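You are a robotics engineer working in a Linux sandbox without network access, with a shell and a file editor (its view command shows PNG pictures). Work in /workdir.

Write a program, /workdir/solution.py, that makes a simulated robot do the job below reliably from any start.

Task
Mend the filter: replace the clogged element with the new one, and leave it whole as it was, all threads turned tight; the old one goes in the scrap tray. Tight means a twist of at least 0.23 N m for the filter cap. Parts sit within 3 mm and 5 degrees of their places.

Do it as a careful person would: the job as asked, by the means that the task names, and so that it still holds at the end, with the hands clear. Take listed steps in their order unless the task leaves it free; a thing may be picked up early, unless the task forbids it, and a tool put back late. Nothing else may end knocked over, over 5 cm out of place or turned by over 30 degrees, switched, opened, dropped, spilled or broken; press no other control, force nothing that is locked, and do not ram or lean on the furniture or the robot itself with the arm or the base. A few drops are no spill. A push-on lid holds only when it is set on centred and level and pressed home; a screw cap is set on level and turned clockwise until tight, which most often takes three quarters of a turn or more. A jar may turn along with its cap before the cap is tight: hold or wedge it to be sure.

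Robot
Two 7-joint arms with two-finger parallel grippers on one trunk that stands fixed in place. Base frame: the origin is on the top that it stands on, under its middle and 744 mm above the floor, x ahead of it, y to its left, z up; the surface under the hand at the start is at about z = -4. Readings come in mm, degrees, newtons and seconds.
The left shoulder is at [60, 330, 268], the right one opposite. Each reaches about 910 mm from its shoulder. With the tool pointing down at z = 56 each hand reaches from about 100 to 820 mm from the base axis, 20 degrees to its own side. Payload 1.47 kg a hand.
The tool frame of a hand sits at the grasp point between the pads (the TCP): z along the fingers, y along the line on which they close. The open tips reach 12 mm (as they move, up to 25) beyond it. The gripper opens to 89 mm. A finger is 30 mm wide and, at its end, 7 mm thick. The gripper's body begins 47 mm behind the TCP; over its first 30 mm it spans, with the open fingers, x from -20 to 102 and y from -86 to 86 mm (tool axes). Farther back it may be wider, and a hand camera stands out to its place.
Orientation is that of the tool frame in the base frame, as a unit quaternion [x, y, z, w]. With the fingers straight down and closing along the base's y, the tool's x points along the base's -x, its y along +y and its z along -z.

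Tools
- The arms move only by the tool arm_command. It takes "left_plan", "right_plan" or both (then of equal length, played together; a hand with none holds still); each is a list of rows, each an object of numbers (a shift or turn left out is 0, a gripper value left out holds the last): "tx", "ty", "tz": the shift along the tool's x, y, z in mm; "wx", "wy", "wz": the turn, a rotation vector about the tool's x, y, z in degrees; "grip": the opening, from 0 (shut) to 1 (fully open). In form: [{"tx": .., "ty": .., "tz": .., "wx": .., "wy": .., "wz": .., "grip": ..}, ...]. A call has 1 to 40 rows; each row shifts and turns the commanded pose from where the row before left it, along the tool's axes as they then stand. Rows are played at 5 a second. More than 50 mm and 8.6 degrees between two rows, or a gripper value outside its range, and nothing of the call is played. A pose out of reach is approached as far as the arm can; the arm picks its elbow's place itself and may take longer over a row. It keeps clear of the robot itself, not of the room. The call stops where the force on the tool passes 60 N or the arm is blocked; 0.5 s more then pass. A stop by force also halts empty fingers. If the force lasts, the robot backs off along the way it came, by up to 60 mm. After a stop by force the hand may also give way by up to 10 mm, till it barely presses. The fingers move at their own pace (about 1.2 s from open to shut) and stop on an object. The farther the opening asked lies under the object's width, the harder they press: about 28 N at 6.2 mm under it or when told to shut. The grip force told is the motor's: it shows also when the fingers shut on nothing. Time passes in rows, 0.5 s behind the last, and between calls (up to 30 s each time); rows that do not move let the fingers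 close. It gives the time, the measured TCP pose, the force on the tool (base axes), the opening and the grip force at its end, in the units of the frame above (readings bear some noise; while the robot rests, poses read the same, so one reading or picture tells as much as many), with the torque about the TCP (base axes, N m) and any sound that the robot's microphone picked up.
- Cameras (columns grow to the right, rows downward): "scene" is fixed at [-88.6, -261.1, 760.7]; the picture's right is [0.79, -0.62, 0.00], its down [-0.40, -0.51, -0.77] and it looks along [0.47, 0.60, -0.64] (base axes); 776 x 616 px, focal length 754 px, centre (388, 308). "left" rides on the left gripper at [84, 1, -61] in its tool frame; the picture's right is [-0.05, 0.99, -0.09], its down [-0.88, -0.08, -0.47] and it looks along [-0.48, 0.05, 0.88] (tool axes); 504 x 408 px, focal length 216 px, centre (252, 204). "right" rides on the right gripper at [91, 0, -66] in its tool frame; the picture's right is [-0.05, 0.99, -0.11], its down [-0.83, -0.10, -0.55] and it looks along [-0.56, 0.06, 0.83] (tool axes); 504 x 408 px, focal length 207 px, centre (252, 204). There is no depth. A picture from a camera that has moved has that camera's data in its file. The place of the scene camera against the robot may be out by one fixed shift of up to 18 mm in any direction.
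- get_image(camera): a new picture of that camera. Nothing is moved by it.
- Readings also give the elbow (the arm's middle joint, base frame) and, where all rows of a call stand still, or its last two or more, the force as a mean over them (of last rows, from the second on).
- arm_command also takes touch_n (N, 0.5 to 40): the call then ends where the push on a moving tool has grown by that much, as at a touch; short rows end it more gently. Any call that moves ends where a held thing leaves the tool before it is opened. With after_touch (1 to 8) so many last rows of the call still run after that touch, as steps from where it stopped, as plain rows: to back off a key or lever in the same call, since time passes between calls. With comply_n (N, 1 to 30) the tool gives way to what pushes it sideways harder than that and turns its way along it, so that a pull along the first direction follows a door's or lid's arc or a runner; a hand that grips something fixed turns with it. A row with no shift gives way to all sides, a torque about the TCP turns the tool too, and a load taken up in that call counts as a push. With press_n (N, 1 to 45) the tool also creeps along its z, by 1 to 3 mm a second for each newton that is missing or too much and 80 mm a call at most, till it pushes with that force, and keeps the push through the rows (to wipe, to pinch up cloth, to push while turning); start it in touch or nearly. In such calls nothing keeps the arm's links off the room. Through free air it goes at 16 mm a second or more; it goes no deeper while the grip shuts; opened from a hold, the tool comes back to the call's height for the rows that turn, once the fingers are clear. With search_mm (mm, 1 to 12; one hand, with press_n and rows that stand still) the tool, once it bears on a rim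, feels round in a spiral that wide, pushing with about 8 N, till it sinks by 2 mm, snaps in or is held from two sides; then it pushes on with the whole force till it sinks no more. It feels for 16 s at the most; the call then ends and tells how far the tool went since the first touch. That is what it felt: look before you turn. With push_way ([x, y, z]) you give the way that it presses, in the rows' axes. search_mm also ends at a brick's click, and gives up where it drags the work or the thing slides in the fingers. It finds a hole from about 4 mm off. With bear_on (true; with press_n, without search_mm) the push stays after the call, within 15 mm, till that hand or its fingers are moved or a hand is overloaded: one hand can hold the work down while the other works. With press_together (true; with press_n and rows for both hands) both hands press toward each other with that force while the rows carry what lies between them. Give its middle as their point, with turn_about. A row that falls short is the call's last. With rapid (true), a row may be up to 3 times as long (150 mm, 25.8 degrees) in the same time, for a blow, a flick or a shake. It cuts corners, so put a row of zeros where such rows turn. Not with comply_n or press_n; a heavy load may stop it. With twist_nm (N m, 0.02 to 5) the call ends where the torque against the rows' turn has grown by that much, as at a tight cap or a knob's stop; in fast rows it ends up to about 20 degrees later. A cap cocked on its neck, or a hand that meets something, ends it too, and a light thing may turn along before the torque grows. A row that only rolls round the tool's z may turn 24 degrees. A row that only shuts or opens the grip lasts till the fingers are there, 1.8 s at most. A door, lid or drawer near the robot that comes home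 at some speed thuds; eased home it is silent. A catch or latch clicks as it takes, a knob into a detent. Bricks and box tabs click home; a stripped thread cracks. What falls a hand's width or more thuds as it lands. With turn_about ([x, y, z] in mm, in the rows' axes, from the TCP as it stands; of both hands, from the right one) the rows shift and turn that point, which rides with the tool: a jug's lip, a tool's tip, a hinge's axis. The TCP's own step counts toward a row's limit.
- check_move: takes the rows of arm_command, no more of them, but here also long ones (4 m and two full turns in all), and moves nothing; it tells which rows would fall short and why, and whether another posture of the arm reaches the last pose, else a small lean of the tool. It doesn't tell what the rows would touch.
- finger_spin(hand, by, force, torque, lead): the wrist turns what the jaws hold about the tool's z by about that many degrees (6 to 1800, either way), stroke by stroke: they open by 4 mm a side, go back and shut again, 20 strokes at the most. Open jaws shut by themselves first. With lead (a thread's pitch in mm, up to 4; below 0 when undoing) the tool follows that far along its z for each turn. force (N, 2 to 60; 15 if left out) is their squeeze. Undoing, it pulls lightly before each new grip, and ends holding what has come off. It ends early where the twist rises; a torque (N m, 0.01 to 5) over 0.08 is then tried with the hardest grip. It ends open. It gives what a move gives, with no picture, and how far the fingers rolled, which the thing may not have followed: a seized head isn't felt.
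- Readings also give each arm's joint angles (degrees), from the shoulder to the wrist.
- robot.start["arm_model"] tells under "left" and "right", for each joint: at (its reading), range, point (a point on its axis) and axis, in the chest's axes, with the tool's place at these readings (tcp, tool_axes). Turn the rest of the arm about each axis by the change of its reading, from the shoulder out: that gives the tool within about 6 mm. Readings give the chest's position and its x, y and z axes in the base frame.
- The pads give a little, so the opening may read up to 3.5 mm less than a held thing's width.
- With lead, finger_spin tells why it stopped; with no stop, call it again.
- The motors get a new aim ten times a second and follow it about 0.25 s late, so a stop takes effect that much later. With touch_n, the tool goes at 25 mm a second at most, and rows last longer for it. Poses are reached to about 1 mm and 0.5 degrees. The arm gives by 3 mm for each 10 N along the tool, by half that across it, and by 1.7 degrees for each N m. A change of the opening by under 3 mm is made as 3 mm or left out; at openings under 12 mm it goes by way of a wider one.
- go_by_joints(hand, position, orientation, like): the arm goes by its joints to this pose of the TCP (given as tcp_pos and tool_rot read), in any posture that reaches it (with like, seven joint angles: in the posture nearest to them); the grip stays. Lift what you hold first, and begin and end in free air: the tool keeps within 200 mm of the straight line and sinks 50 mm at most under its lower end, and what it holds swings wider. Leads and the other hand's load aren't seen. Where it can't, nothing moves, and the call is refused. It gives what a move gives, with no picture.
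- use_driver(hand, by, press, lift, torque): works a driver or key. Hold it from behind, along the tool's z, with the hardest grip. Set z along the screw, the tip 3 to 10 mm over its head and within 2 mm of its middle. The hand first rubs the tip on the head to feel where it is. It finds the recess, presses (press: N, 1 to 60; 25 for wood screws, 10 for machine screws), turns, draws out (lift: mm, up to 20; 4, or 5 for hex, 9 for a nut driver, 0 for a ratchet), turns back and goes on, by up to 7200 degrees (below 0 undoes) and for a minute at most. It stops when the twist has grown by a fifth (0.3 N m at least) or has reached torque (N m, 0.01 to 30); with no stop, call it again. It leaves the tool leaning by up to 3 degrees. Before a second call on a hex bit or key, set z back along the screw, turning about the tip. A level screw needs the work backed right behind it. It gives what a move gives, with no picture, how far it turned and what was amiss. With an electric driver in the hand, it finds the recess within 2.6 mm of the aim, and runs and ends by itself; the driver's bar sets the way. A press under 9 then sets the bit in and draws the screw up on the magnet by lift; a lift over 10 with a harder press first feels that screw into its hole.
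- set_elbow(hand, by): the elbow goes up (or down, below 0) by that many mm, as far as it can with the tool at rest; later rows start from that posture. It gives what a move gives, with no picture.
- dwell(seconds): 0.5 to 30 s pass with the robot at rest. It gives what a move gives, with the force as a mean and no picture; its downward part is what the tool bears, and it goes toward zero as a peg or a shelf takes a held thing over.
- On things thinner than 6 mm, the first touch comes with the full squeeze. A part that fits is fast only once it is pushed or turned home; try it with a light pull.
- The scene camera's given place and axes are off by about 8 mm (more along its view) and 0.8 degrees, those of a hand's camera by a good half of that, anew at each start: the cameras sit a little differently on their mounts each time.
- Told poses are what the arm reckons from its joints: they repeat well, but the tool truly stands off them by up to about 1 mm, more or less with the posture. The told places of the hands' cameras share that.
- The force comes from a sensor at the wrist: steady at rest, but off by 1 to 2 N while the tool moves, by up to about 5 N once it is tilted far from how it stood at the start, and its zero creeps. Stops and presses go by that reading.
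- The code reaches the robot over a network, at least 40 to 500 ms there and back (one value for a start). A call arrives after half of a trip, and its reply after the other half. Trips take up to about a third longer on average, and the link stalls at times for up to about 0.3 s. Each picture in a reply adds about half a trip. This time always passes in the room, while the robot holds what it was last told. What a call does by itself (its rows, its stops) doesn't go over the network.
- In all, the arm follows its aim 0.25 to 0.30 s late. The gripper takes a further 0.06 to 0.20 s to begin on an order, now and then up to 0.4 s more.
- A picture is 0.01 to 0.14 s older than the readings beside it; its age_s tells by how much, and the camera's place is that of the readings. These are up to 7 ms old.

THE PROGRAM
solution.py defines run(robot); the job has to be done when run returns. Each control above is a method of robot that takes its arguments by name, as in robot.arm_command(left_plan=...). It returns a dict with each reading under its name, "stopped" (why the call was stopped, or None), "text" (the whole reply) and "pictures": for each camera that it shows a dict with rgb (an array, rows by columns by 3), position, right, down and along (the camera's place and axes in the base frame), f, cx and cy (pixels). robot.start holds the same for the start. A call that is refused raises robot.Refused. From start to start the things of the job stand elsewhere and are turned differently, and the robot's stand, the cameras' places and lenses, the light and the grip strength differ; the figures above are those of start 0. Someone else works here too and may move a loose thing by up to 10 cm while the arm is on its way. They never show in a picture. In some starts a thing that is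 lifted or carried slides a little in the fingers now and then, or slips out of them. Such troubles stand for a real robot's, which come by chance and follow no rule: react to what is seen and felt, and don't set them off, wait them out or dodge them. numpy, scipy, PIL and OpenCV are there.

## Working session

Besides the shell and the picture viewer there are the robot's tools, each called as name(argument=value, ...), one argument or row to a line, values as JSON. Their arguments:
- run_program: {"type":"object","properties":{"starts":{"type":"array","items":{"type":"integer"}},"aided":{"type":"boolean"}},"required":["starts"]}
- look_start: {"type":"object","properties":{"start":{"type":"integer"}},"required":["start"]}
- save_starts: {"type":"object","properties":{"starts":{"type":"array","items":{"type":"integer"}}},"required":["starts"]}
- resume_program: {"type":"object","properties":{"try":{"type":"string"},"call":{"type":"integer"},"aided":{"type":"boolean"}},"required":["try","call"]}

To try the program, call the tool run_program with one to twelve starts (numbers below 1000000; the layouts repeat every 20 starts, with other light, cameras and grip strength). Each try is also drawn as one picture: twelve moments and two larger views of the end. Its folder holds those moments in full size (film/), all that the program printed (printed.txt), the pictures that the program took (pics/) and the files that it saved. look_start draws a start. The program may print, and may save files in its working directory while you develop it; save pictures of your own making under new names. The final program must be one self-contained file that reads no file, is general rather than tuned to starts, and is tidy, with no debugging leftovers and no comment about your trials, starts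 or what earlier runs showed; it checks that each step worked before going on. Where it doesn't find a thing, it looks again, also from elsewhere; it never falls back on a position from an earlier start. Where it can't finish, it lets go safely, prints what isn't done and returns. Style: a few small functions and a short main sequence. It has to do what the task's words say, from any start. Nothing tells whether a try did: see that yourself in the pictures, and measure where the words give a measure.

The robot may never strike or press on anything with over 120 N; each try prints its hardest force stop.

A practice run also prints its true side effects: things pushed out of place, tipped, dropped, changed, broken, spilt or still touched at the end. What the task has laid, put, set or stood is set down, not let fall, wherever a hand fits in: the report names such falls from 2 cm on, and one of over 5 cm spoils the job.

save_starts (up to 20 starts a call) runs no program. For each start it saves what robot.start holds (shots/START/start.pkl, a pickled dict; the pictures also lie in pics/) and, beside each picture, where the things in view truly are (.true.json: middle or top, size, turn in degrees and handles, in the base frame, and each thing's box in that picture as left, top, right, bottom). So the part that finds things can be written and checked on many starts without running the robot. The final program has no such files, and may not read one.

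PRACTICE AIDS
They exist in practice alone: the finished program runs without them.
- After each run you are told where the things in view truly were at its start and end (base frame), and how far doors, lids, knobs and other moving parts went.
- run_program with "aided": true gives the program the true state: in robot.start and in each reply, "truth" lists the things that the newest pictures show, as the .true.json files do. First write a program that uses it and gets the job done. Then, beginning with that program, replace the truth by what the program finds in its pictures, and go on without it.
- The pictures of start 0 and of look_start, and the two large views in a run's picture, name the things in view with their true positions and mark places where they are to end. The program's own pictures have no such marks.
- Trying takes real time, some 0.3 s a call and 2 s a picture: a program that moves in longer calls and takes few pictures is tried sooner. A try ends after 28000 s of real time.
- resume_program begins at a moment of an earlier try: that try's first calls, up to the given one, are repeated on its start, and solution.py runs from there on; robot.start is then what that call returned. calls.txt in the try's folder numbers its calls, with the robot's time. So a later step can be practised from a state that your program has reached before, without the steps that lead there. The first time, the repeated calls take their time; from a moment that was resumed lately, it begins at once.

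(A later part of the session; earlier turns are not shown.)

```bash
cd /workdir && cat src/10_head.py src/20_parts.py src/40_see.py
```

```text
"""Replace the element of a diesel fuel filter with the right arm and its hand camera.

Units are mm, degrees, N and N m in the base frame. A hand pose is (x, y, z, yaw, lean, bank): yaw is the
heading of the camera's side of the hand, lean its tilt about the closing line, bank its tilt about that heading.
"""
from collections import Counter
from contextlib import suppress
from copy import copy
from dataclasses import dataclass, replace
from itertools import combinations, product

import cv2
import numpy as np
from scipy.ndimage import maximum_filter
from scipy.spatial.transform import Rotation

UP = np.array([0.0, 0.0, 1.0])
OPEN = 89.0                                 # widest opening of the gripper
YAWS = np.arange(-135.0, 136.0, 15.0)       # what the wrist allows, counted from the arm's own heading
LEANS = (0.0, -15.0, 15.0, -25.0, 30.0, 45.0, 65.0)
RANDOM = np.random.default_rng(0)


class Mishap(Exception):
    """Something didn't go as planned."""


# ---------------------------------------------------------------- geometry

def wrap(angle, period=360.0):
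    return (angle + period / 2) % period - period / 2


def length(v):
    return np.linalg.norm(v, axis=-1)


def apart(a, b):
    """Distance as seen from above."""
    return length((a - b)[..., :2])


def unit(v):
    return v / (length(v)[..., None] + 1e-9)


def dot(a, b):
    return np.sum(a * b, axis=-1, keepdims=True)


def angle_between(a, b):
    return np.degrees(np.arccos(np.clip(dot(a, b)[..., 0], -1, 1)))


def heading(v):
    return np.degrees(np.arctan2(v[..., 1], v[..., 0]))


def compass(angle):
    """Level unit vectors with the given headings."""
    a = np.radians(angle)
    return np.stack([np.cos(a), np.sin(a), np.zeros_like(a)], axis=-1)


def attitude(yaw, lean=0.0, bank=0.0):
    return Rotation.from_euler("ZXY", np.stack(np.broadcast_arrays(yaw, 180.0 + bank, lean), axis=-1), degrees=True)


def aim(point, yaw, lean=0.0, bank=0.0, offset=(0, 0, 0)):
    """The hand pose that brings the offset, given in tool axes, onto the point."""
    angles = np.stack(np.broadcast_arrays(yaw, lean, bank), axis=-1)
    return np.concatenate([point - attitude(yaw, lean, bank).apply(offset), angles], axis=-1)


def raised(pose, by):
    return pose + np.array([0, 0, by, 0, 0, 0])


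def stages(poses, step, turn):
    """The straight way through the poses, cut into steps of at most so many mm and degrees."""
    counts = [max(1, length(d[:3]) / step, length(d[3:]) / turn) for d in np.diff(poses, axis=0)]
    return np.vstack([np.linspace(a, b, int(np.ceil(n)) + 1)[1:] for a, b, n in zip(poses, poses[1:], counts)])


def swept(points, poses):
    """Where points, given in tool axes, are at each hand pose."""
    return poses[:, None, :3] + np.einsum("nij,kj->nki", attitude(*poses.T[3:]).as_matrix(), points)


def tip_reach(opening):
    """How far the finger tips stand beyond the TCP; they swing on links of 55 mm."""
    return np.sqrt(55.0 ** 2 - (opening / 2 - 9.0) ** 2) - 30.0


def box_corners(spans):
    """Per span (half width in x, from y, to y, from z, to z) the corners of that box and of its mirror image."""
    return np.array([list(product((-half, half), (sign * y0, sign * y1), (z0, z1)))
                     for half, y0, y1, z0, z1 in spans for sign in (-1, 1)])


def gripper_boxes(opening):
    """Boxes round the fingers, their links and the gripper's body, in tool axes."""
    side, tip = opening / 2, tip_reach(opening)
    return box_corners([(16, side - 1, side + 8, tip - 20, tip + 1), (17, side - 1, side + 17, tip - 55, tip - 15),
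                        (20, side - 3, side + 30, tip - 70, tip - 48), (22, 0, side + 42, -90, tip - 62),
                        (38, 0, 62, -110, -52)])


def hand_points(opening):
    """Points on the gripper, the camera and the wrist, in tool axes."""
    camera = list(product((70, 104), (-48, 0, 48), (-47,)))
    wrist = box_corners([(45, 0, 45, -180, -290)])
    return np.vstack([*gripper_boxes(opening), camera, *wrist])


# ---------------------------------------------------------------- the filter's parts

@dataclass(frozen=True)
class Shape:
    """A round part at the filter's nominal size; heights count from its foot."""
    radius: float
    body: float             # height without the boss or hex head
    height: float
    seat: float = 0.0       # height of its foot over the table when it is set on the filter
    pinch: tuple = ()       # height at which the fingers take it, and its width there
    colour: str = ""
    rims: tuple = ()        # (radius, height) of the corners of its profile
    rings: tuple = ()       # (radius, height) of further edges on its foot, side or top
    boss: tuple = ()        # (radius, height) of edges that show only against the background
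    slack: float = 3.0      # how far its seat and its width may be off


HOUSING = Shape(36.0, 72.0, 72.0)
ELEMENT = Shape(26.5, 72.0, 76.8, seat=42.6, pinch=(36.0, 53.0), colour="dark",
                rims=((26.8, 0.0), (26.8, 71.4)), rings=((6.7, 77.0), (7.5, 0.4)), boss=((9.5, 76.5),))
STRAINER = Shape(24.0, 12.0, 16.8, seat=114.6, pinch=(6.0, 47.0), colour="cream",
                 rims=((24.0, 10.2), (24.0, 11.8)), rings=((23.5, 1.6), (6.6, 17.0)), boss=((6.6, 17.0),))
STRAINER_FROM_BELOW = replace(STRAINER, rims=((24.0, 0.2), (24.0, 1.8)),
                              rings=((23.5, 10.4), (10.5, 0.7), (6.5, 5.9)), boss=())
RETAINER = Shape(18.0, 13.0, 13.0, seat=126.6, pinch=(6.0, 35.5), colour="red",
                 rims=((17.8, 0.4), (17.7, 11.9)), rings=((11.3, 0.0),))
CAP = Shape(40.0, 86.3, 98.4, seat=72.0, pinch=(91.8, 38.5), colour="dark",
            rims=((38.8, -0.3), (39.0, 78.3), (32.0, 86.3)), slack=5.0)
FITTINGS = (76.0, 55.0)     # how far out and how high the housing's hose fittings reach
PITCH = 3.0                 # of the cap's thread
THREAD = 10.0               # how far the cap sinks along it
TIGHT = 0.48                # the twist with which it is closed; it needs 0.23


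@dataclass(eq=False)
class Part:
    """A part and where it is believed to be: the middle of its body, and its axis from foot to top."""
    name: str
    shape: Shape
    middle: np.ndarray = None
    axis: np.ndarray = None
    scale: float = 1.0
    fell: bool = False      # it slipped out of the fingers, and is to be set anew wherever it landed
    slides: int = 0         # how often it was seen to slide in them

    @property
    def radius(self):
        return self.shape.radius * self.scale

    @property
    def half(self):
        return self.shape.body * self.scale / 2

    @property
    def pinch(self):
        """Where the fingers take it; a cap that lies head down is taken by its skirt."""
        return (20.0, 78.0) if self.shape is CAP and self.tilt > 110 else self.shape.pinch

    @property
    def width(self):
        return self.pinch[1] * self.scale

    @property
    def gape(self):
        """How far the fingers open to come down round it."""
        return self.width + (12 if self.fell and self.shape is not CAP else 20)

    @property
    def tilt(self):
        return angle_between(self.axis, UP)

    @property
    def drop(self):
        """How far its lowest point lies under its middle."""
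        return self.half * abs(self.axis[2]) + self.radius * length(self.axis[:2])

    def rest(self, tilt):
        """The height of its middle when it stands upright, lies on its side or stands on its head."""
        return (self.half, self.radius, self.shape.height * self.scale - self.half)[abs(tilt) // 90]

    def pitch(self, yaw):
        """Its tilt toward a heading."""
        return np.degrees(np.arctan2(self.axis @ compass(yaw), self.axis[2]))

    def point(self, height):
        """The point of its axis at a nominal height."""
        return self.middle + self.axis * (height * self.scale - self.half)

    def surface(self, margin=0.0):
        """Points on its side."""
        u = unit(np.cross(self.axis, [0.8, 0.0, 0.6]))
        ring = compass(np.arange(0.0, 360.0, 20.0)) @ [u, np.cross(self.axis, u), self.axis]
        heights = np.linspace(0, self.shape.body, 4)[:, None, None]
        return (self.point(heights) + ring * (self.radius + margin)).reshape(-1, 3)

    def at(self, middle, axis=UP, scale=None):
        return Part(self.name, self.shape, middle, axis, scale or self.scale)

    def move_to(self, other):
        self.middle, self.axis, self.scale = other.middle, other.axis, other.scale


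@dataclass
class Hold:
    """How a part sits in the fingers."""
    part: Part
    middle: np.ndarray      # in tool axes
    upright: float          # the hand's lean at which the part stands upright
    doubts: int = 0         # how often this has come into doubt; a part is only fitted with none

    @staticmethod
    def of(part, pose):
        middle = attitude(*pose[3:]).inv().apply(part.middle - pose[:3]) * [1, 0, 1]
        return Hold(part, middle, wrap(pose[4] + part.pitch(pose[3])), doubts=int(part.tilt > 1))

    @property
    def tilt_left(self):
        """The quarter turns by which the part still lies over when the hand sets it down."""
        return next(tilt for tilt in (0, 90, -90, 180, -180) if -38 <= self.upright - tilt <= 70)

    def placed(self, tcp, rot):
        return self.part.at(tcp + rot.apply(self.middle), (rot * attitude(0, self.upright).inv()).apply(UP))


# ---------------------------------------------------------------- seeing

@dataclass
class Camera:
    """The hand camera's told place and axes on the tool, their error (shift, turn) and the table's colour to it."""
    place: np.ndarray
    axes: np.ndarray
    error: np.ndarray
    table: np.ndarray = None


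class View:
    """A picture of the hand camera, with colours relative to the table's."""

    def __init__(self, picture, camera, opening):
        self.camera = camera
        if camera.table is None:
            camera.table = np.median(picture["rgb"][40:240, 100:400], axis=(0, 1)).astype(np.float32)
        self.focal, self.centre = picture["f"], np.array([picture["cx"], picture["cy"]]) - 0.5
        self.told_eye = np.array(picture["position"], float)
        self.told_axes = np.array([picture["right"], picture["down"], picture["along"]], float)
        self.rot = Rotation.from_matrix(self.told_axes.T @ camera.axes)
        self.tcp = self.told_eye - self.rot.apply(camera.place)
        self.rgb = (cv2.GaussianBlur(picture["rgb"].astype(np.float32), (0, 0), 0.7) + 4) / (camera.table + 4)
        self.clear = np.ones(self.rgb.shape[:2], np.float32)
        self.cover(self.tcp + self.rot.apply(box) for box in gripper_boxes(opening))
        r, g, b = cv2.split(self.rgb)
        amber = np.clip(np.log(np.minimum(r, g) / b) - 0.15, 0, 0.5)
        cool = np.clip(np.maximum(g, b) / r - 1.12, 0, 0.3)
        self.colours = {"dark": -np.log(np.maximum(b + 2.5 * cool, 0.4)) / 0.35,
                        "red": np.log(r / np.maximum(g, 2 * g - b)) / 0.35,
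                        "cream": np.log(np.maximum(np.minimum(g, r), 3 * amber)) / 0.12}

    @property
    def eye(self):
        return self.told_eye + self.rot.apply(self.camera.error[:3])

    def project(self, points):
        axes = Rotation.from_rotvec(self.camera.error[3:], degrees=True).as_matrix() @ self.told_axes
        local = (points - self.eye) @ axes.T
        return self.centre + self.focal * local[..., :2] / np.maximum(local[..., 2:], 1.0)

    def cover(self, bodies):
        """Mark what these bodies, each given by points, hide."""
        self.clear = self.clear.copy()
        for points in bodies:
            ahead = points[(points - self.eye) @ self.told_axes[2] > 10]
            if len(ahead):
                cv2.fillConvexPoly(self.clear, cv2.convexHull(self.project(ahead).round().astype(np.int32)), 0)
        return self


def sample(image, pixels):
    """The image's values at fractional pixels; zero outside it."""
    flat = pixels.reshape(-1, 2).astype(np.float32)
    padded = np.resize(flat, (len(flat) // 1000 + 1, 1000, 2))
    values = cv2.remap(image, padded, None, cv2.INTER_LINEAR)
    return values.reshape(-1, *image.shape[2:])[:len(flat)].reshape(pixels.shape[:-1] + image.shape[2:])


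def edges(part, eye):
    """Points on a part's edges, the edge's direction there, and its kind: 1 outline, 0 inner, -1 unseen."""
    sight = (eye - part.point(0)) / part.scale
    level = sight @ part.axis
    out = sight - level * part.axis
    u = unit(out)
    v = np.cross(part.axis, u)
    angle = np.radians(np.arange(-177.0, 180.0, 6.0))
    radial = np.outer(np.cos(angle), u) + np.outer(np.sin(angle), v)
    shape = STRAINER_FROM_BELOW if part.shape is STRAINER and level < STRAINER.body / 2 else part.shape
    rims = shape.rims
    profile = ((0, rims[0][1]), *rims, (0, rims[-1][1]))
    facing = [(h1 - h0) * (radial @ out - r0) > (r1 - r0) * (level - h0)
              for (r0, h0), (r1, h1) in zip(profile, profile[1:])]
    kinds = [np.where(below != above, 1, -1) for below, above in zip(facing, facing[1:])]
    for radius, height in shape.rings:
        face = 1 if radius > 0.9 * shape.radius else 0 if height < shape.body / 2 else -1
        kinds.append(np.where(facing[face], 0, -1))
    for radius, height in shape.boss:
        on_top = (radial * radius * (shape.body - level) + out * (height - shape.body)) / (height - level)
        kinds.append(np.where(length(on_top) > shape.radius, 0, -1))
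    points = [part.point(height) + radial * radius * part.scale for radius, height in rims + shape.rings + shape.boss]
    ways = [np.cross(part.axis, radial)] * len(points)
    heights = np.arange(6.0, part.shape.body - 12, 4.0)[:, None]
    limb = np.arccos(min(1.0, part.shape.radius / (length(out) + 1e-6)))
    for side in (-limb, limb):
        points.append(part.point(heights) + part.radius * (np.cos(side) * u + np.sin(side) * v))
        ways.append(np.tile(part.axis, (len(heights), 1)))
        kinds.append(np.full(len(heights), 1 if limb > 0.3 else -1))
    return np.vstack(points), np.vstack(ways), np.hstack(kinds)


def across(view, points, ways):
    """Pixels of edge points, and the directions across the edge in the picture."""
    pixels = view.project(points)
    along = unit(view.project(points + 0.1 * ways) - pixels)
    return pixels, along[..., ::-1] * [1, -1]


def edge_offsets(view, part, reach):
    """Per edge point: the normal, how far along it the picture shows an edge, how plainly, and a weight."""
    points, ways, kinds = edges(part, view.eye)
    pixels, normals = across(view, points, ways)
    normals *= np.where(dot(normals, pixels - view.project(part.middle)) < 0, -1, 1)
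    steps = np.arange(-reach - 1, reach + 1.01, 0.5)
    lines = pixels[:, None] + steps[:, None] * normals[:, None]
    rgb, colour = sample(view.rgb, lines), sample(view.colours[part.shape.colour], lines)
    slope = length(rgb[:, 2:] - rgb[:, :-2])
    if part.shape.colour != "cream":
        slope[(kinds[:, None] == 1) & (colour[:, 2:] > colour[:, :-2])] = 0
    before, here, after = slope[:, :-2], slope[:, 1:-1], slope[:, 2:]
    peaks = np.where((here >= before) & (here > after), here, 0)
    best = np.arange(len(pixels)), np.argmax(peaks * np.exp(-(steps[2:-2] / reach) ** 2), axis=1)
    between = (after - before)[best] / ((2 * here - before - after)[best] + 1e-6)
    offsets = steps[2:-2][best[1]] + 0.25 * np.clip(between, -1, 1)
    seen = (kinds >= 0) & (sample(view.clear, pixels) > 0.99)
    plainness = peaks[best] / (0.02 + 0.065 * rgb.mean(axis=(1, 2)))
    return normals, offsets, np.clip(plainness - 0.25, 0, 1), seen * np.where(kinds == 1, 1.0, 0.5)


def all_offsets(views, part, reach):
    return [np.concatenate(column) for column in zip(*(edge_offsets(view, part, reach) for view in views))]


def fit(views, model, spread, reaches=(5, 4, 3, 2, 2, 2)):
    """The parameters, near zero within their spread, for which the model's edges lie on the pictures' edges."""
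    spread = np.array(spread, float)
    x = np.zeros(len(spread))

    def pixels(x):
        part = model(x * spread)
        return np.vstack([view.project(edges(part, view.eye)[0]) for view in views])

    for reach in reaches:
        moved = [pixels(x + step) for step in 1e-3 * np.eye(len(x))]
        now = pixels(x)
        normals, offsets, plainness, weights = all_offsets(views, model(x * spread), reach)
        slopes = np.hstack([dot(other - now, normals) for other in moved]) / 1e-3
        step = np.zeros(len(x))
        for _ in range(5):
            w = weights * plainness / (1 + ((offsets - slopes @ step) / (0.25 * reach)) ** 2)
            step = np.linalg.solve(slopes.T * w @ slopes + np.eye(len(x)), slopes.T @ (w * offsets) - x)
        x += step
    return model(x * spread)


def refine(views, part, loose=True):
    """The part's pose fitted to the pictures; only a loose part may rise and tilt."""
    spread = [8, 8, 8, 0.2, 0.2, 0.2] if loose else [8, 8, 0, 0, 0, 0]
    return fit(views, lambda x: part.at(part.middle + x[:3], unit(part.axis + x[3:])), spread)


def support(views, part):
    """The weight of the part's edges that the pictures confirm, and of all that they should show."""
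    _, offsets, plainness, weights = all_offsets(views, part, 3)
    return np.sum(weights * plainness * np.exp(-(offsets / 1.3) ** 2)), weights.sum()


def agreement(views, part):
    confirmed, expected = support(views, part)
    return confirmed / max(expected, 30)


def merit(views, part):
    """How much speaks for a pose; in doubt, a part is the right way up."""
    confirmed, expected = support(views, part)
    return confirmed - 0.35 * expected + 6 * part.axis[2]


def best_fit(views, guesses):
    """Of the poses fitted from these guesses, the one that the pictures speak for most."""
    return max((refine(views, guess) for guess in guesses), key=lambda part: merit(views, part))


def outline_contrast(view, part, middles, axes):
    """For many poses at once, at points round the outline: how much more of the part's colour is inside."""
    ray = unit(middles - view.eye)
    u = unit(np.cross(ray, view.told_axes[0]))
    angle = np.radians(np.arange(15.0, 360.0, 30.0))[:, None]
    outward = np.cos(angle) * u[:, None] + np.sin(angle) * np.cross(ray, u)[:, None]
    upward = dot(outward, axes[:, None])
    rim = np.sign(upward) * part.half * axes[:, None] + part.radius * unit(outward - upward * axes[:, None])
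    rim = np.concatenate([rim, 0.51 * (rim + np.roll(rim, 1, axis=1))], axis=1)
    outward = np.concatenate([outward, unit(outward + np.roll(outward, 1, axis=1))], axis=1)
    margin = outward * (0.12 * part.radius + length(middles - view.eye)[:, None, None] / view.focal)
    colour = view.colours[part.shape.colour]
    inner, core, outer = (view.project(middles[:, None] + r) for r in (rim - margin, 0.6 * rim, rim + margin))
    contrast = np.minimum(sample(colour, inner), sample(colour, core)) - np.maximum(sample(colour, outer), -0.3)
    return np.clip(contrast, -0.3, 1), (sample(view.clear, inner) > 0.99) & (sample(view.clear, outer) > 0.99)


def likeness(views, part, middles, axes):
    """From 0 to 1: how well the pictures show the part in each of these poses."""
    contrast, seen = np.concatenate([outline_contrast(view, part, middles, axes) for view in views], axis=2)
    return np.sum(contrast * seen, axis=1) / np.maximum(seen.sum(axis=1), 18 * min(len(views), 2))


def best_match(views, part, middles, axes, loose=True):
    """The likeliest of these poses, improved by random trials; a loose part may also rise and tilt."""
    votes = sum(sample(view.clear * np.clip(cv2.dilate(view.colours[part.shape.colour], disc(7)) - 0.5, -0.5, 1),
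                       view.project(middles)) for view in views)
    seen = sum(sample(view.clear, view.project(middles)) for view in views)
    coloured = np.argsort(-votes / (seen + 0.2))[:8000]
    middles, axes = middles[coloured], np.broadcast_to(axes, middles.shape)[coloured]
    for spread in (0.3, 0.2, 0.12, 0.07, 0.04, 0):
        best = np.argsort(-likeness(views, part, middles, axes))[:30]
        middles, axes = np.tile(middles[best], (30, 1)), np.tile(axes[best], (30, 1))
        noise = RANDOM.normal(0, spread, (2, len(middles) - len(best), 3))
        middles[len(best):] += noise[0] * part.radius * [0.6, 0.6, 0.6 * loose]
        axes[len(best):] = unit(axes[len(best):] + noise[1] * loose)
    return part.at(middles[0], axes[0])


def amberness(views, part):
    """How much redder than blue an element's paper is: about 0.3 when it is new, and 0.05 when clogged."""
    def facing_side(view):
        sight = view.eye - part.middle
        return part.point(np.arange(40.0, 64.0)[:, None]) + part.radius * unit(sight - part.axis * (sight @ part.axis))
    return max(np.mean(sample(view.rgb, view.project(facing_side(view))) @ [1, 0, -1]) for view in views)


def disc(size):
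    return cv2.getStructuringElement(cv2.MORPH_ELLIPSE, (size, size))


def bare_table(view):
    """Mask of the large plain areas that have the table's colour."""
    logs = np.log(cv2.GaussianBlur(view.rgb, (0, 0), 1.2))
    grey = logs.mean(axis=2)
    tint = length(logs - grey[..., None])
    even = cv2.morphologyEx(grey, cv2.MORPH_GRADIENT, disc(5)) < 0.12
    plain = even & (tint < 0.1) & (abs(grey + 0.05 - np.median(grey[:240])) < 0.3)
    plain = cv2.morphologyEx((plain * view.clear).astype(np.uint8), cv2.MORPH_CLOSE, disc(3))
    _, labels, stats, _ = cv2.connectedComponentsWithStats(cv2.erode(plain, disc(15)))
    large = (stats[labels, cv2.CC_STAT_AREA] > 3000) & (labels > 0)
    return cv2.dilate(large.astype(np.float32), disc(19))


def islands(view):
    """Up to 1 where something small lies with bare table round it."""
    taken = view.clear * (1 - bare_table(view))
    return cv2.blur(taken, (9, 9)) - 2 * cv2.blur(taken, (81, 81))


def pattern(view):
    """From -1 to 1: where the picture is darker or lighter than round there."""
    grey = np.log(view.rgb.mean(axis=2))
    return view.clear * np.tanh(5 * (cv2.GaussianBlur(grey, (0, 0), 2) - cv2.GaussianBlur(grey, (0, 0), 5)))


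def green(view):
    r, g, b = cv2.split(view.rgb)
    return view.clear * ((g > 1.17 * r) & (g > 1.08 * b))
```

```bash
cd /workdir && cat src/50_arm.py src/60_move.py
```

```text
# ---------------------------------------------------------------- the arm

class Arm:
    """The right arm, its camera and its latest readings."""

    def __init__(self, robot):
        self.robot, self.hold = robot, None
        self.shoulder = np.add(robot.start["chest position"], robot.start["arm_model"]["right"]["point"][0])
        self.read(robot.start)
        picture, to_tool = robot.start["pictures"]["right"], self.rot.inv()
        self.camera = Camera(to_tool.apply(picture["position"] - self.pos),
                             to_tool.apply([picture["right"], picture["down"], picture["along"]]), np.zeros(6))

    def azimuth(self, point):
        return heading(np.asarray(point)[..., :3] - self.shoulder)

    def read(self, reply):
        self.pos = np.array(reply["right_tcp_pos"], float)
        self.rot = Rotation.from_quat(reply["right_tool_rot"])
        self.time, self.opening, self.twist = reply["t"], reply["right_gripper_width"], reply["right_wrist_torque"][2]
        joints = reply["right_joint angles"]
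        self.awkward = abs(joints[2]) > 40 or abs(joints[4]) > 120 or joints[5] < 5
        wound = self.azimuth(self.pos) - joints[4] - joints[6]
        x, y, z = self.rot.as_matrix().T
        self.yaw, self.lean = wound + wrap(heading(y) + 90 - wound), np.degrees(np.arctan2(x[2], -z[2]))
        self.pose = aim(self.pos, self.yaw, self.lean, np.degrees(np.arcsin(-y[2])))

    def rows(self, poses, step=40.0, turn=8.0):
        """Rows that lead from here through the poses."""
        rows, pos, rot = [], self.pos, self.rot
        for pose in stages([self.pose, *poses], step, turn):
            to_tool, rot = rot.inv(), attitude(*pose[3:])
            row = np.r_[to_tool.apply(pose[:3] - pos), (to_tool * rot).as_rotvec(degrees=True)]
            rows.append(dict(zip(("tx", "ty", "tz", "wx", "wy", "wz"), row.tolist())))
            pos = pose[:3]
        return rows

    def play(self, rows, **guard):
        """Play rows; true if they ended at the touch or twist that was asked for."""
        for first in range(0, len(rows), 40):
            reply = self.robot.arm_command(right_plan=rows[first:first + 40], **guard)
            self.read(reply)
            if reply["stopped"]:
                if "asked" not in reply["stopped"] and "search_mm" not in guard:
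                    raise Mishap(reply["stopped"])
                return True
        return False

    def go(self, *poses, step=40.0, turn=8.0, **guard):
        touched = self.play(self.rows(poses, step, turn) + [{}], **guard)
        if not touched and length(self.pose - poses[-1]) > 8:
            raise Mishap("the arm fell short")
        return touched

    def unwind(self, pose):
        """Go by the joints to a pose with the hand upright, and with the elbow over the line from the shoulder."""
        like = [self.azimuth(pose), -15, 0, 110, 0, 85, self.azimuth(pose) - pose[3]]
        self.read(self.robot.go_by_joints(hand="right", position=pose[:3].tolist(), like=[float(a) for a in like],
                                          orientation=attitude(pose[3]).as_quat().tolist()))

    def reaches(self, poses):
        return "every row is in reach" in self.robot.check_move(right_plan=self.rows(poses, 120.0, 30.0))["text"]

    def rise(self, by, step=10.0, **guard):
        return self.go(raised(self.pose, by), step=step, **guard)

    def roll(self, by, step=20.0, lead=0.0, **guard):
        count = max(1, int(np.ceil(abs(by) / step)))
        return self.play([{"wz": float(by / count), "tz": float(lead * by / 360 / count)}] * count, **guard)

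    def grip(self, opening):
        self.play([{"grip": float(min(opening / OPEN, 1))}])

    def grips(self, part):
        """Shut the fingers; true if they stop at the part's width."""
        self.grip(0)
        return abs(self.opening - part.width) < part.shape.slack

    def holds(self):
        """Shut the fingers; true if the part that was taken is still between them."""
        self.grip(0)
        return self.opening > 0.6 * self.hold.part.width

    def take(self, part):
        """Note that the part is in the fingers now."""
        self.hold = Hold.of(part, self.pose)
        part.middle, part.fell = None, False

    def look(self):
        return View(self.robot.get_image(camera="right")["pictures"]["right"], self.camera, self.opening)


# ---------------------------------------------------------------- finding a way

UPPER_ARM, FOREARM, WRIST, HAND = 298.0, 351.0, 76.0, 247.0
CRANK = np.radians(12.7)                    # of the forearm
HOME = np.array([310.0, -20.0, 350.0])
CARRIED = 45.0                              # how high over the bare table a part is carried


def strain(arm, poses):
    """Per hand pose: a cost for stretching or cramping the arm, for winding the wrist and for leaning the hand."""
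    rot = attitude(*poses.T[3:])
    tool = rot.apply(UP)
    flange = poses[:, :3] - HAND * tool - arm.shoulder
    hinge = level = compass(heading(flange) + 90)
    for _ in range(2):
        wrist = flange + WRIST * unit(np.cross(hinge, tool))
        span = length(wrist)
        bend = np.arccos(np.clip((span ** 2 + FOREARM ** 2 - UPPER_ARM ** 2) / (2 * FOREARM * span), -1, 1))
        dip = (bend + CRANK - np.arcsin(wrist[:, 2] / span))[:, None]
        forearm = compass(heading(wrist)) * np.cos(dip) - UP * np.sin(dip)
        hinge = unit(np.cross(forearm, tool))
    roll, spin = angle_between(hinge, level), angle_between(hinge, rot.apply([0, -1, 0]))
    stretch = length(wrist + UP * np.maximum(220 - poses[:, 2:3], 0))
    of_elbow = np.maximum(stretch - 590, 0) / 10 + np.maximum(155 - span, 0) / 10 + (200 / span) ** 2
    of_wrist = (20 / (angle_between(forearm, tool) + 5)) ** 2 + (roll / 115) ** 4 + (spin / 150) ** 4 + spin / 500
    return of_elbow + of_wrist + abs(poses[:, 4]) / 25 + abs(poses[:, 5]) / 6


def effort(arm, bench, poses, opening=OPEN, without=None):
    """Per hand pose: the arm's strain and the nearness of other things."""
    poses = np.array(poses)
    nearness = np.clip(1 - bench.clearance(swept(hand_points(opening), poses), without) / 30, 0, 2)
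    snags = sum(20 * np.exp(-(length(poses - snag) / 35) ** 2) for snag in bench.snags)
    return strain(arm, poses) + 2 * np.sum(nearness ** 3, axis=1) + snags


def route(arm, bench, goal, roof):
    """Poses that lead up, in the lowest clear arch over what is on the way, and to the goal or to above it."""
    points = hand_points(arm.opening)
    if arm.hold:
        points = np.vstack([points, arm.hold.placed(0, Rotation.identity()).surface()])
    line = stages([arm.pose, arm.pose, goal, goal], 10, 5)
    points = swept(points, line)
    column, row = np.moveaxis(cell_of(points), -1, 0)
    lift = bench.top + np.maximum(roof[row, column], CARRIED if arm.hold else LOOSE + 20) - points[..., 2]
    z = np.maximum(line[:, 2], maximum_filter(line[:, 2] + lift.max(axis=1), 3))
    line[:, 2] = np.minimum(np.maximum.accumulate(z), np.maximum.accumulate(z[::-1])[::-1])
    corners = cv2.approxPolyDP(np.c_[10 * np.arange(len(line)), line[:, 2]].astype(np.float32), 2, False)
    return line[corners[:, 0, 0].astype(int) // 10]


def plans(arm, bench, poses, costs, gap):
    """Ways to a few cheap poses that differ from each other; low ways come first, the more so with a load."""
    poses, penalty, roof, found = np.array(poses), 0.0, bench.roof(), {}
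    for _ in poses[:16]:
        best = np.argmin(np.add(costs, penalty))
        found[best] = route(arm, bench, raised(poses[best], gap), roof)
        penalty += 60 / (1 + length((poses - poses[best]) * [1, 1, 1, 3, 3, 9]))
    order = sorted(found, key=lambda i: costs[i] + (found[i][:, 2].max() + found[i][-1, 2]) / (40 if arm.hold else 160))
    return [[*found[i], poses[i]] for i in order]


def recentre(arm, bench, yaw=0.0):
    """Bring the arm into an easy posture, high over the table."""
    home = aim(HOME, arm.azimuth(HOME) + yaw)
    arm.play(arm.rows(route(arm, bench, home, bench.roof()), step=25))
    arm.unwind(home)


def approach(arm, bench, poses, costs, gap=25.0):
    """Go to above the cheapest pose in reach, and return that pose."""
    for awkward in (arm.awkward and not arm.hold, True):
        if awkward:
            recentre(arm, bench)
        for up, *way, pose in plans(arm, bench, poses, costs, gap):
            if arm.reaches([up, *way, pose]):
                if up[2] > arm.pos[2]:
                    arm.go(up, step=8 if arm.hold else 30)
                arm.go(*way, step=25 if arm.hold else 35)
                return pose
    raise Mishap("there is no pose in reach")


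def feel(arm, bench, point):
    """The height of the surface near a point, by a touch with shut fingers."""
    poses = [aim(point + 20 * UP, arm.azimuth(point) + yaw, offset=UP * tip_reach(0)) for yaw in YAWS]
    pose = approach(arm, bench, poses, effort(arm, bench, poses), gap=0)
    arm.grip(0)
    if arm.go(pose, step=5, touch_n=5) or not arm.rise(-55, step=1.5, touch_n=4):
        raise Mishap("a surface isn't where it seemed to be")
    height = arm.pos[2] - tip_reach(0)
    arm.rise(30)
    arm.grip(OPEN)
    return height
```

```bash
cd /workdir && cat src/45_bench.py src/70_find.py src/90_run.py
```

```text
# ---------------------------------------------------------------- the bench

CELL = 5.0
CELLS = np.dstack(np.meshgrid(np.arange(-100.0, 1000.0, CELL), np.arange(-650.0, 650.0, CELL), [0.0]))
TRAY = np.array([163.0, 128.0, 24.0])       # its nominal size
TRAY_FLOOR = 4.0
LEAFLET_SLOPE = 1.77                        # its rise per mm
TALL = 300.0                                # the height assumed for things that aren't known
LOOSE = 100.0                               # about the height of the tallest loose part
ROBOT_FEET = (length(CELLS) < 60) | (length(CELLS - [60, 330, 0]) < 85) | (length(CELLS - [60, -330, 0]) < 85)


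def cell_of(points):
    """Columns and rows of the map."""
    last = np.subtract(CELLS.shape[1::-1], 1)
    return np.clip((points - CELLS[0, 0])[..., :2] / CELL, 0, last).round().astype(np.int32)


def distance_to(mask):
    return CELL * cv2.distanceTransform((~mask).astype(np.uint8), cv2.DIST_L2, 5).clip(0, 1000)


def tray_depth(points, middle, turn):
    """How far inside the tray's rim these points lie."""
    local = (points - middle) @ compass([turn, turn + 90]).T
    return np.min(TRAY[:2] / 2 - abs(local), axis=-1)


class Bench:
    """What is known of the table and the things on it."""

    def __init__(self):
        self.top = 0.0                      # the table's height
        self.bare = np.zeros(CELLS.shape[:2], bool)
        self.bulk = TALL * ~self.bare       # heights of large things, and of what wasn't seen
        self.tray = np.zeros(3), 0.0        # the middle of its floor, and its heading
        self.closed = None                  # the height of the cap's head at the start
        self.shaken = False                 # a mishap may have undone the step before
        self.snags = []                     # hand poses that met something unforeseen
        self.housing, self.cap = Part("housing", HOUSING), Part("cap", CAP)
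        self.retainer, self.strainer = Part("retainer", RETAINER), Part("strainer", STRAINER)
        self.old, self.new = Part("clogged element", ELEMENT), Part("new element", ELEMENT)

    def others(self, part=None):
        """The parts that aren't in the hand, without the given one."""
        parts = self.housing, self.cap, self.retainer, self.strainer, self.old, self.new
        return [other for other in parts if other.middle is not None and other is not part]

    def seated(self, part):
        return part.at(self.housing.point(part.shape.seat + part.shape.body / 2), UP, self.housing.scale)

    def buried(self, part, middles):
        """True where the part can't be, since it would lie within the filter, below its own place."""
        lowest = self.seated(part).middle[2] - part.shape.slack - THREAD * (part.shape is CAP)
        return (apart(middles, self.housing.middle) < self.housing.radius + 5) & (middles[..., 2] < lowest)

    def allows(self, part):
        """False for a pose within the table or the filter."""
        return part.middle[2] - part.drop > self.top - 8 and not self.buried(part, part.middle)

    def set_filter(self, cap):
        """Take the closed filter's place and size from its cap."""
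        self.cap.move_to(cap)
        self.new.scale = cap.scale
        self.housing.move_to(cap.at(np.r_[cap.middle[:2], self.top + cap.scale * HOUSING.body / 2]))
        for part in (self.old, self.strainer, self.retainer):
            part.move_to(self.seated(part))

    def chart(self, views):
        """Map the table, the tray and what else stands about."""
        self.update_bare(views)
        if not self.find_tray(views):
            raise Mishap("the scrap tray isn't in sight")
        low = self.bare | (tray_depth(CELLS, *self.tray) > -15)
        self.bulk = TALL * (~low & (distance_to(distance_to(low) > 95) < 135))
        self.chart_leaflet(views, low)
        self.bulk[ROBOT_FEET] = TALL

    def update_bare(self, views):
        """Renew the map of free table as far as these pictures show it."""
        cells, shown, bare = CELLS + UP * self.top, False, False
        for view in views:
            pixels, near = view.project(cells), apart(cells, view.eye) < 1.7 * view.eye[2]
            beside_parts = copy(view).cover(part.surface(4) for part in self.others()).clear
            shown |= near & (sample(beside_parts, pixels) > 0.99)
            bare |= near & (sample(bare_table(view), pixels) > 0.5)
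        self.bare = ~ROBOT_FEET & (bare | self.bare & ~shown)

    def find_tray(self, views):
        votes = sum(sample(2 * green(view) - view.clear, view.project(CELLS + UP * (self.top + TRAY[2] / 2)))
                    for view in views)
        patch, turns = CELLS[:45, :45], np.arange(0.0, 180.0, 4.0)
        floors = [(tray_depth(patch, patch[22, 22], turn) > 0).astype(np.float32) for turn in turns]
        votes = cv2.GaussianBlur(np.clip(votes, -0.5, 1), (0, 0), 1.5)
        scores = np.array([cv2.filter2D(votes, -1, floor / floor.sum()) for floor in floors])
        turn, row, column = np.unravel_index(scores.argmax(), scores.shape)
        if scores.max() > 0.2:
            self.tray = CELLS[row, column] + UP * (self.top + TRAY_FLOOR), turns[turn]
        return scores.max() > 0.2

    def chart_leaflet(self, views, low):
        """The leaflet is the leaning plane on which all pictures show the same print."""
        feet = CELLS[abs(distance_to(self.bare) - CELL) < 1][::5] + UP * self.top
        board = np.array(list(product(np.arange(10, 150, 12), np.arange(-190, 191, 20))))
        patterns, turns = [pattern(view) for view in views], np.arange(0.0, 360.0, 3.0)

        def sameness(turn):
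            points = feet[:, None] + board @ [compass(turn) + LEAFLET_SLOPE * UP, compass(turn + 90)]
            prints = [sample(image, view.project(points)) for image, view in zip(patterns, views)]
            return sum(a * b for a, b in combinations(prints, 2)).mean(axis=1)

        scores = np.array([sameness(turn) for turn in turns])
        turn, foot = np.unravel_index(scores.argmax(), scores.shape)
        behind, aside = np.moveaxis((CELLS - feet[foot]) @ compass(turns[turn] + [0, 90]).T, -1, 0)
        front = aside[~low & (abs(behind - 50) < 30) & (abs(aside) < 340)]
        if len(front) and scores.max() > max(0.35, 1.3 * scores[abs(wrap(turns - turns[turn])) > 20].max()):
            abreast = (behind > -10) & (aside > front.min() - 20) & (aside < front.max() + 20)
            under = abreast & ((behind < 210) | (self.bulk > 0))
            self.bulk[under] = np.minimum(LEAFLET_SLOPE * (behind[under] + 20), TALL)
            self.bulk[(abs(behind + 45) <= 35) & (abs(aside) < 340)] = 0

    def heights(self, without=None):
        """Map of the heights over the table; a part is left out together with those that it is stacked on."""
        heights = np.maximum(self.bulk, TRAY[2] * (abs(tray_depth(CELLS, *self.tray) - 2) < 5))
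        for part in self.others():
            if part is self.housing:
                heights = np.maximum(heights, FITTINGS[1] * (apart(CELLS, part.middle) < FITTINGS[0] * part.scale))
            if without is None or apart(part.middle, without.middle) > 8:
                points = np.vstack([part.surface(), part.point(part.shape.height)])
                outline = cv2.fillConvexPoly(np.zeros_like(heights), cv2.convexHull(cell_of(points)), 1.0)
                heights = np.maximum(heights, outline * (points[:, 2].max() - self.top))
        return heights

    def clearance(self, points, without=None):
        """How far points are from things that are as high as they; below zero within them."""
        heights = self.heights(without)
        room = np.array([distance_to(heights > z) - distance_to(heights <= z) for z in np.arange(1, TALL + 10, 10)])
        level = np.clip((points[..., 2] - self.top - 8) // 10, 0, len(room) - 1).astype(int)
        column, row = np.moveaxis(cell_of(points), -1, 0)
        return room[level, row, column]

    def roof(self):
        """Map of the heights at which it is safe to pass; a loose part is assumed wherever something unknown is."""
        heights = self.heights()
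        known = self.bare | (heights > self.bulk) | (tray_depth(CELLS, *self.tray) > -15)
        return cv2.dilate(np.maximum(heights, LOOSE * (distance_to(known) > 12)), disc(7)) + 18

    def free_places(self, margin):
        """Points of the table ahead of the shoulders with this much free table round them."""
        taken = ~self.bare | (self.heights() > 0) | (tray_depth(CELLS, *self.tray) > 0)
        free = (distance_to(taken) > margin) & (CELLS[..., 0] > 130)
        return CELLS[::4, ::4][free[::4, ::4]] + UP * self.top

    def screened(self, views, part):
        """The views without what stands before the part."""
        def before(points, view):
            level = (points - part.middle) * [1, 1, 0]
            return points[(points[:, 2] > part.middle[2] - part.drop + 4) & (length(level) > part.radius + 4)
                          & (level @ (view.eye - part.middle) > 0)]
        return [copy(view).cover(before(other.surface(2), view) for other in self.others(part)) for view in views]

    def search(self, views, part, misses=()):
        """Where else than at the misses the part is likeliest: standing or lying on the table, or on the filter."""
        spots = CELLS[self.bulk == 0] + UP * self.top
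        for other in self.others(part):
            if other.shape.colour == part.shape.colour and other.radius >= part.radius:
                spots = spots[apart(spots, other.middle) > other.radius + 10]
        column = spots[apart(spots, self.housing.middle) < 50]
        groups = [(spots, axis) for axis in (UP, *compass([0, 45, 90, 135]))]
        groups.append((np.vstack([column + UP * z for z in np.arange(5, 150, 6)]), UP))
        poses = np.vstack([np.c_[feet + UP * part.at(None, axis).drop, np.tile(axis, (len(feet), 1))]
                           for feet, axis in groups])
        poses = poses[~self.buried(part, poses[:, :3])]
        for miss in misses:
            poses = poses[length(poses[:, :3] - miss) > 30]
        return best_match(views, part, poses[:, :3], poses[:, 3:])

    def search_strays(self, views, part, misses):
        """Where something unknown lies on the open table, of whatever colour."""
        height = self.top + 0.8 * part.radius
        spots = CELLS[(self.bulk == 0) & (apart(CELLS, self.housing.middle) > 100)] + UP * height
        views = [copy(view).cover(other.surface(8) for other in self.others(part)) for view in views]
        votes = sum(sample(islands(view), view.project(spots)) for view in views)
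        return part.at(spots[np.argmax(votes - sum(2 * (apart(spots, miss) < 30) for miss in misses))])


# ---------------------------------------------------------------- looking for things

def survey(arm, bench):
    """Pictures of the whole table, each time from somewhat other places."""
    recentre(arm, bench, 130)
    arm.grip(OPEN)
    views = []
    for place in ((300, 160, 390), (330, 0, 400), (330, -190, 400), (480, -150, 400)):
        place = place + RANDOM.uniform(-20, 20, 3) * [1, 1, 0]
        arm.go(aim(place, arm.azimuth(place) + 130, 12 + RANDOM.uniform(-5, 5)))
        views.append(arm.look())
    return views


def inspect(arm, bench, part):
    """Close pictures of a part from three sides."""
    views, azimuth = [], arm.azimuth(part.middle)
    above = arm.shoulder + compass(azimuth) * np.clip(apart(part.middle, arm.shoulder), 170, 720)
    above[2] = max(part.middle[2] + part.drop + 80, bench.top + LOOSE + 35)
    changes = np.array(list(product((0, 50, -50, -100, -150), (0, 50, -50), (0, 40, 80, 140), (0, 20, -20, 40, -40))))
    places = above + changes[:, :3] @ [compass(azimuth), compass(azimuth + 90), UP]
    for side in np.copysign(120, arm.yaw - arm.azimuth(arm.pos)) * np.array([1, 0, -1]):
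        poses = aim(places, azimuth + side + changes[:, 3])
        approach(arm, bench, poses, effort(arm, bench, poses) + abs(changes).sum(axis=1) / 40, gap=0)
        if arm.opening < OPEN - 3:
            arm.grip(OPEN)
        views.append(arm.look())
    bench.update_bare(views)
    return views


def settled(views, bench, part):
    """A part that seems to stand on the table or its seat does so exactly; a hovering cap stands on its head."""
    if part.shape is CAP and part.tilt < 5 and 12 < part.point(0)[2] - bench.top < 30:
        return part.at(np.r_[part.middle[:2], bench.top + CAP.height * part.scale - part.half], -UP)
    rests = [z for z in (bench.top + part.half, bench.seated(part).middle[2]) if abs(z - part.middle[2]) < 2.5]
    upright = refine(views, part.at(np.r_[part.middle[:2], rests or part.middle[2]]), loose=False)
    return upright if part.tilt < 5 or part.tilt < 10 and merit(views, upright) > 0.85 * merit(views, part) else part


def recognise(views, part):
    """The part's pose in close pictures: as believed, or else any pose near there."""
    def both_ways(guess):
        return [guess.at(guess.middle, axis) for axis in (guess.axis, -guess.axis)
                if part.shape is not CAP or axis[2] > -0.9]

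    found = best_fit(views, both_ways(part))
    for axis in (UP, *compass(np.arange(0, 180, 30)), *unit(UP + compass(np.arange(0, 360, 60)))):
        if agreement(views, found) < 0.72:
            near = best_match(views, part, part.middle + RANDOM.normal(0, 7, (1000, 3)), axis)
            found = best_fit(views, [found, *both_ways(near), *both_ways(near.at(near.middle, axis))])
    return best_fit(views, both_ways(found))


def identify(views, bench, part, found):
    """Which part was found; the two elements differ only in their paper."""
    if part.shape is not ELEMENT:
        return part
    return bench.new if amberness(views, found) > (0.11 if part is bench.new else 0.2) else bench.old


def locate(arm, bench, part):
    """Measure where a part is. If it isn't where it was, search in turn round there and on the whole table."""
    misses = []
    for searches in range(8):
        views = inspect(arm, bench, part)
        screened = bench.screened(views, part)
        found = recognise(screened, part)
        score = agreement(screened, found) * bench.allows(found)
        if score > 0.62 - 0.02 * searches:
            which = identify(views, bench, part, found) if searches else part
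            which.move_to(settled(screened, bench, found))
            if which is part:
                return
        elif searches and score < 0.4:
            misses.append(part.middle)
        search = bench.search_strays if searches % 4 == 3 else bench.search
        part.move_to(search(survey(arm, bench) if searches % 2 else views, part, misses))
    raise Mishap(f"the {part.name} isn't to be found")


def calibrate(views, cap, top):
    """Fit the cap's axis and size together with the error of the camera's mount."""
    def model(x):
        views[0].camera.error = x[3:]
        scale = cap.scale + x[2]
        return cap.at(np.r_[cap.middle[:2] + x[:2], top - scale * (CAP.height - CAP.body / 2)], UP, scale)

    cap = model(np.zeros(9))
    cap = best_match(views, cap, cap.middle + RANDOM.normal(0, 6, (500, 3)) * [1, 1, 0], UP, loose=False)
    return fit(views, model, [10, 10, 0.05, 5, 5, 5, 0.3, 0.3, 0.3], (16, 14, 12, 10, 8, 6, 4, 3, 2, 2, 2))


def measure_filter(arm, bench):
    """Find the filter's axis and size, and the camera's true place, from all round the cap."""
    head = bench.cap.point(CAP.height)
    head[2] = bench.closed = feel(arm, bench, head + 8 * UP)
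    views = []
    for yaw, aside, above in ((-120, 0, 130), (-120, -5, 45), (-120, 90, 55), (0, 90, 55), (0, -5, 45),
                              (0, 0, 130), (120, 0, 130), (120, 90, 55), (120, -5, 45)):
        pose = aim(head, arm.azimuth(head) + yaw, offset=[aside, 0, above])
        way = route(arm, bench, pose, bench.roof())
        if arm.reaches(way):
            arm.go(*way)
            views.append(arm.look())
    scale = (head[2] - bench.top) / (CAP.seat - THREAD + CAP.height)
    cap = calibrate(views, bench.cap.at(head, UP, scale), head[2])
    if agreement(views, cap) < 0.5 or abs(cap.scale - scale) > 0.05:
        raise Mishap("the cap doesn't look as it should")
    bench.set_filter(cap)


# ---------------------------------------------------------------- the steps
# A step is called again and again till it answers DONE, or BACK to have the step before it checked.

DONE, BACK = 1, -1


def park_left_arm(arm, bench):
    """Lift the left hand and swing it out to its own side, with the elbow away from the work."""
    arm.robot.arm_command(left_plan=[{"tz": -20}] * 3)
    place = [295, 737, 400] + RANDOM.uniform(-10, 10, 3)
    reply = arm.robot.go_by_joints(hand="left", position=place.tolist(), orientation=attitude(180).as_quat().tolist(),
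                                   like=[-150, 0, 90, 90, 0, 90, 120])
    if length(reply["left_tcp_pos"] - place) < 50:
        return DONE


def take_stock(arm, bench):
    """Find the table, the filter, the new element and the tray."""
    arm.camera.error = np.zeros(6)
    views = survey(arm, bench)
    bench.chart(views)
    middles = CELLS[bench.bulk == 0] + UP * (bench.top + CAP.seat - THREAD + CAP.body / 2)
    bench.set_filter(best_match(views, bench.cap, middles, UP, loose=False))
    bench.new.move_to(bench.search(views, bench.new))
    bench.top = feel(arm, bench, handy_places(arm, bench, bench.cap.middle, 70)[0])
    measure_filter(arm, bench)
    bench.chart(views)
    bench.new.move_to(bench.search(views, bench.new))
    return DONE


def take_off(arm, bench, part):
    """Take a part off the filter and stand it on the table."""
    if not arm.hold:
        locate(arm, bench, part)
        if part.tilt < 1 and abs(part.point(0)[2] - bench.top) < 3:
            return DONE
        if part is bench.cap and part.tilt < 1 and apart(part.middle, bench.housing.middle) < 4:
            unscrew(arm, bench)
        else:
            pick(arm, bench, part, None)
    set_aside(arm, bench)


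def scrap(arm, bench, part):
    """Stand a part in the scrap tray."""
    def target():
        return part.at(bench.tray[0] + UP * part.half)

    if not arm.hold:
        locate(arm, bench, part)
        if tray_depth(part.surface(), *bench.tray).min() > 0 and not part.fell:
            return DONE
        pick(arm, bench, part, target())
    if arm.hold.doubts:
        return set_aside(arm, bench)
    planned = target()
    pose = carry_to(arm, bench, planned)
    if not bench.find_tray([check_hold(arm)]):
        set_aside(arm, bench)
        bench.find_tray(survey(arm, bench))
    elif apart(target().middle, planned.middle) < 20:
        set_down(arm, bench, pose)


def install(arm, bench, part):
    """Set a part on its seat in the filter."""
    target = bench.seated(part)
    if not arm.hold:
        locate(arm, bench, part)
        if part.tilt < 1 and all(abs(part.middle - target.middle) < [2, 2, part.shape.slack]) and not part.fell:
            return DONE
        if bench.shaken and apart(part.middle, target.middle) > 70:
            return BACK
        pick(arm, bench, part, target)
    if arm.hold.doubts:
        return set_aside(arm, bench)
    pose = carry_to(arm, bench, target)
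    check_hold(arm, strict=part.slides < 3)
    if not push_home(arm, pose):
        raise Mishap(f"the {part.name} didn't go home")
    release(arm)


def screw_on(arm, bench):
    """Tighten the cap and feel that it is as far down as it was; if not, take it off again."""
    tight = tighten(arm, bench)
    arm.grip(bench.cap.gape)
    arm.rise(40)
    if tight and feel(arm, bench, bench.cap.point(CAP.height)) < bench.closed + 1:
        return DONE
    print("Trying again: the cap didn't run down its thread")
    bench.shaken = True
    locate(arm, bench, bench.cap)
    unscrew(arm, bench)
    arm.hold.doubts += 1
    return BACK


def withdraw(arm, bench):
    """Set down what is held, on a free place or else straight below, and lift the open hand clear."""
    if arm.hold:
        with suppress(Mishap):
            set_aside(arm, bench)
    if arm.hold:
        arm.rise(bench.top - arm.pos[2], step=5, touch_n=6)
        release(arm)
    recentre(arm, bench)
    arm.grip(OPEN)
    return DONE


# ---------------------------------------------------------------- the job

def regain(arm, bench):
    """After a mishap: expect a lost part under the hand, doubt a held one, and free empty fingers."""
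    if arm.hold and arm.holds():
        arm.hold.doubts += 1
        return
    if arm.hold:
        part, arm.hold = arm.hold.part, None
        on_table = part.at(np.r_[arm.pos[:2], bench.top + part.half])
        part.move_to(on_table if apart(arm.pos, bench.housing.middle) > 60 else bench.seated(part))
        part.fell = part is not bench.cap
    arm.grip(arm.opening + 14)


def work(arm, bench, steps):
    """Go through the steps, starting anew after each mishap; returns those that stay undone."""
    done, deadline, troubles = 0, arm.time + 400 * len(steps), Counter()
    for _ in range(15 * len(steps)):
        if done == len(steps) or arm.time > deadline or troubles[done] > 15:
            break
        _, step, *parts = steps[done]
        try:
            answer = step(arm, bench, *parts)
            done += answer or 0
            bench.shaken &= answer != DONE
        except (Mishap, ValueError, arm.robot.Refused) as trouble:
            print(f"Trying again: {trouble}")
            troubles[done] += 1
            bench.shaken = True
            with suppress(Mishap):
                regain(arm, bench)
    return [step[0] for step in steps[done:]]


def run(robot):
    arm, bench = Arm(robot), Bench()
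    undone = work(arm, bench, [
        ("move the left arm aside", park_left_arm),
        ("find the filter, the new element and the tray", take_stock),
        ("take off the cap", take_off, bench.cap),
        ("take off the retainer", take_off, bench.retainer),
        ("take off the strainer", take_off, bench.strainer),
        ("put the clogged element in the scrap tray", scrap, bench.old),
        ("fit the new element", install, bench.new),
        ("refit the strainer", install, bench.strainer),
        ("refit the retainer", install, bench.retainer),
        ("set the cap on", install, bench.cap),
        ("screw the cap tight", screw_on)])
    undone += work(arm, bench, [("lift the hand clear", withdraw)])
    print("Not done: " + "; ".join(undone) if undone else "The filter is mended.")
```

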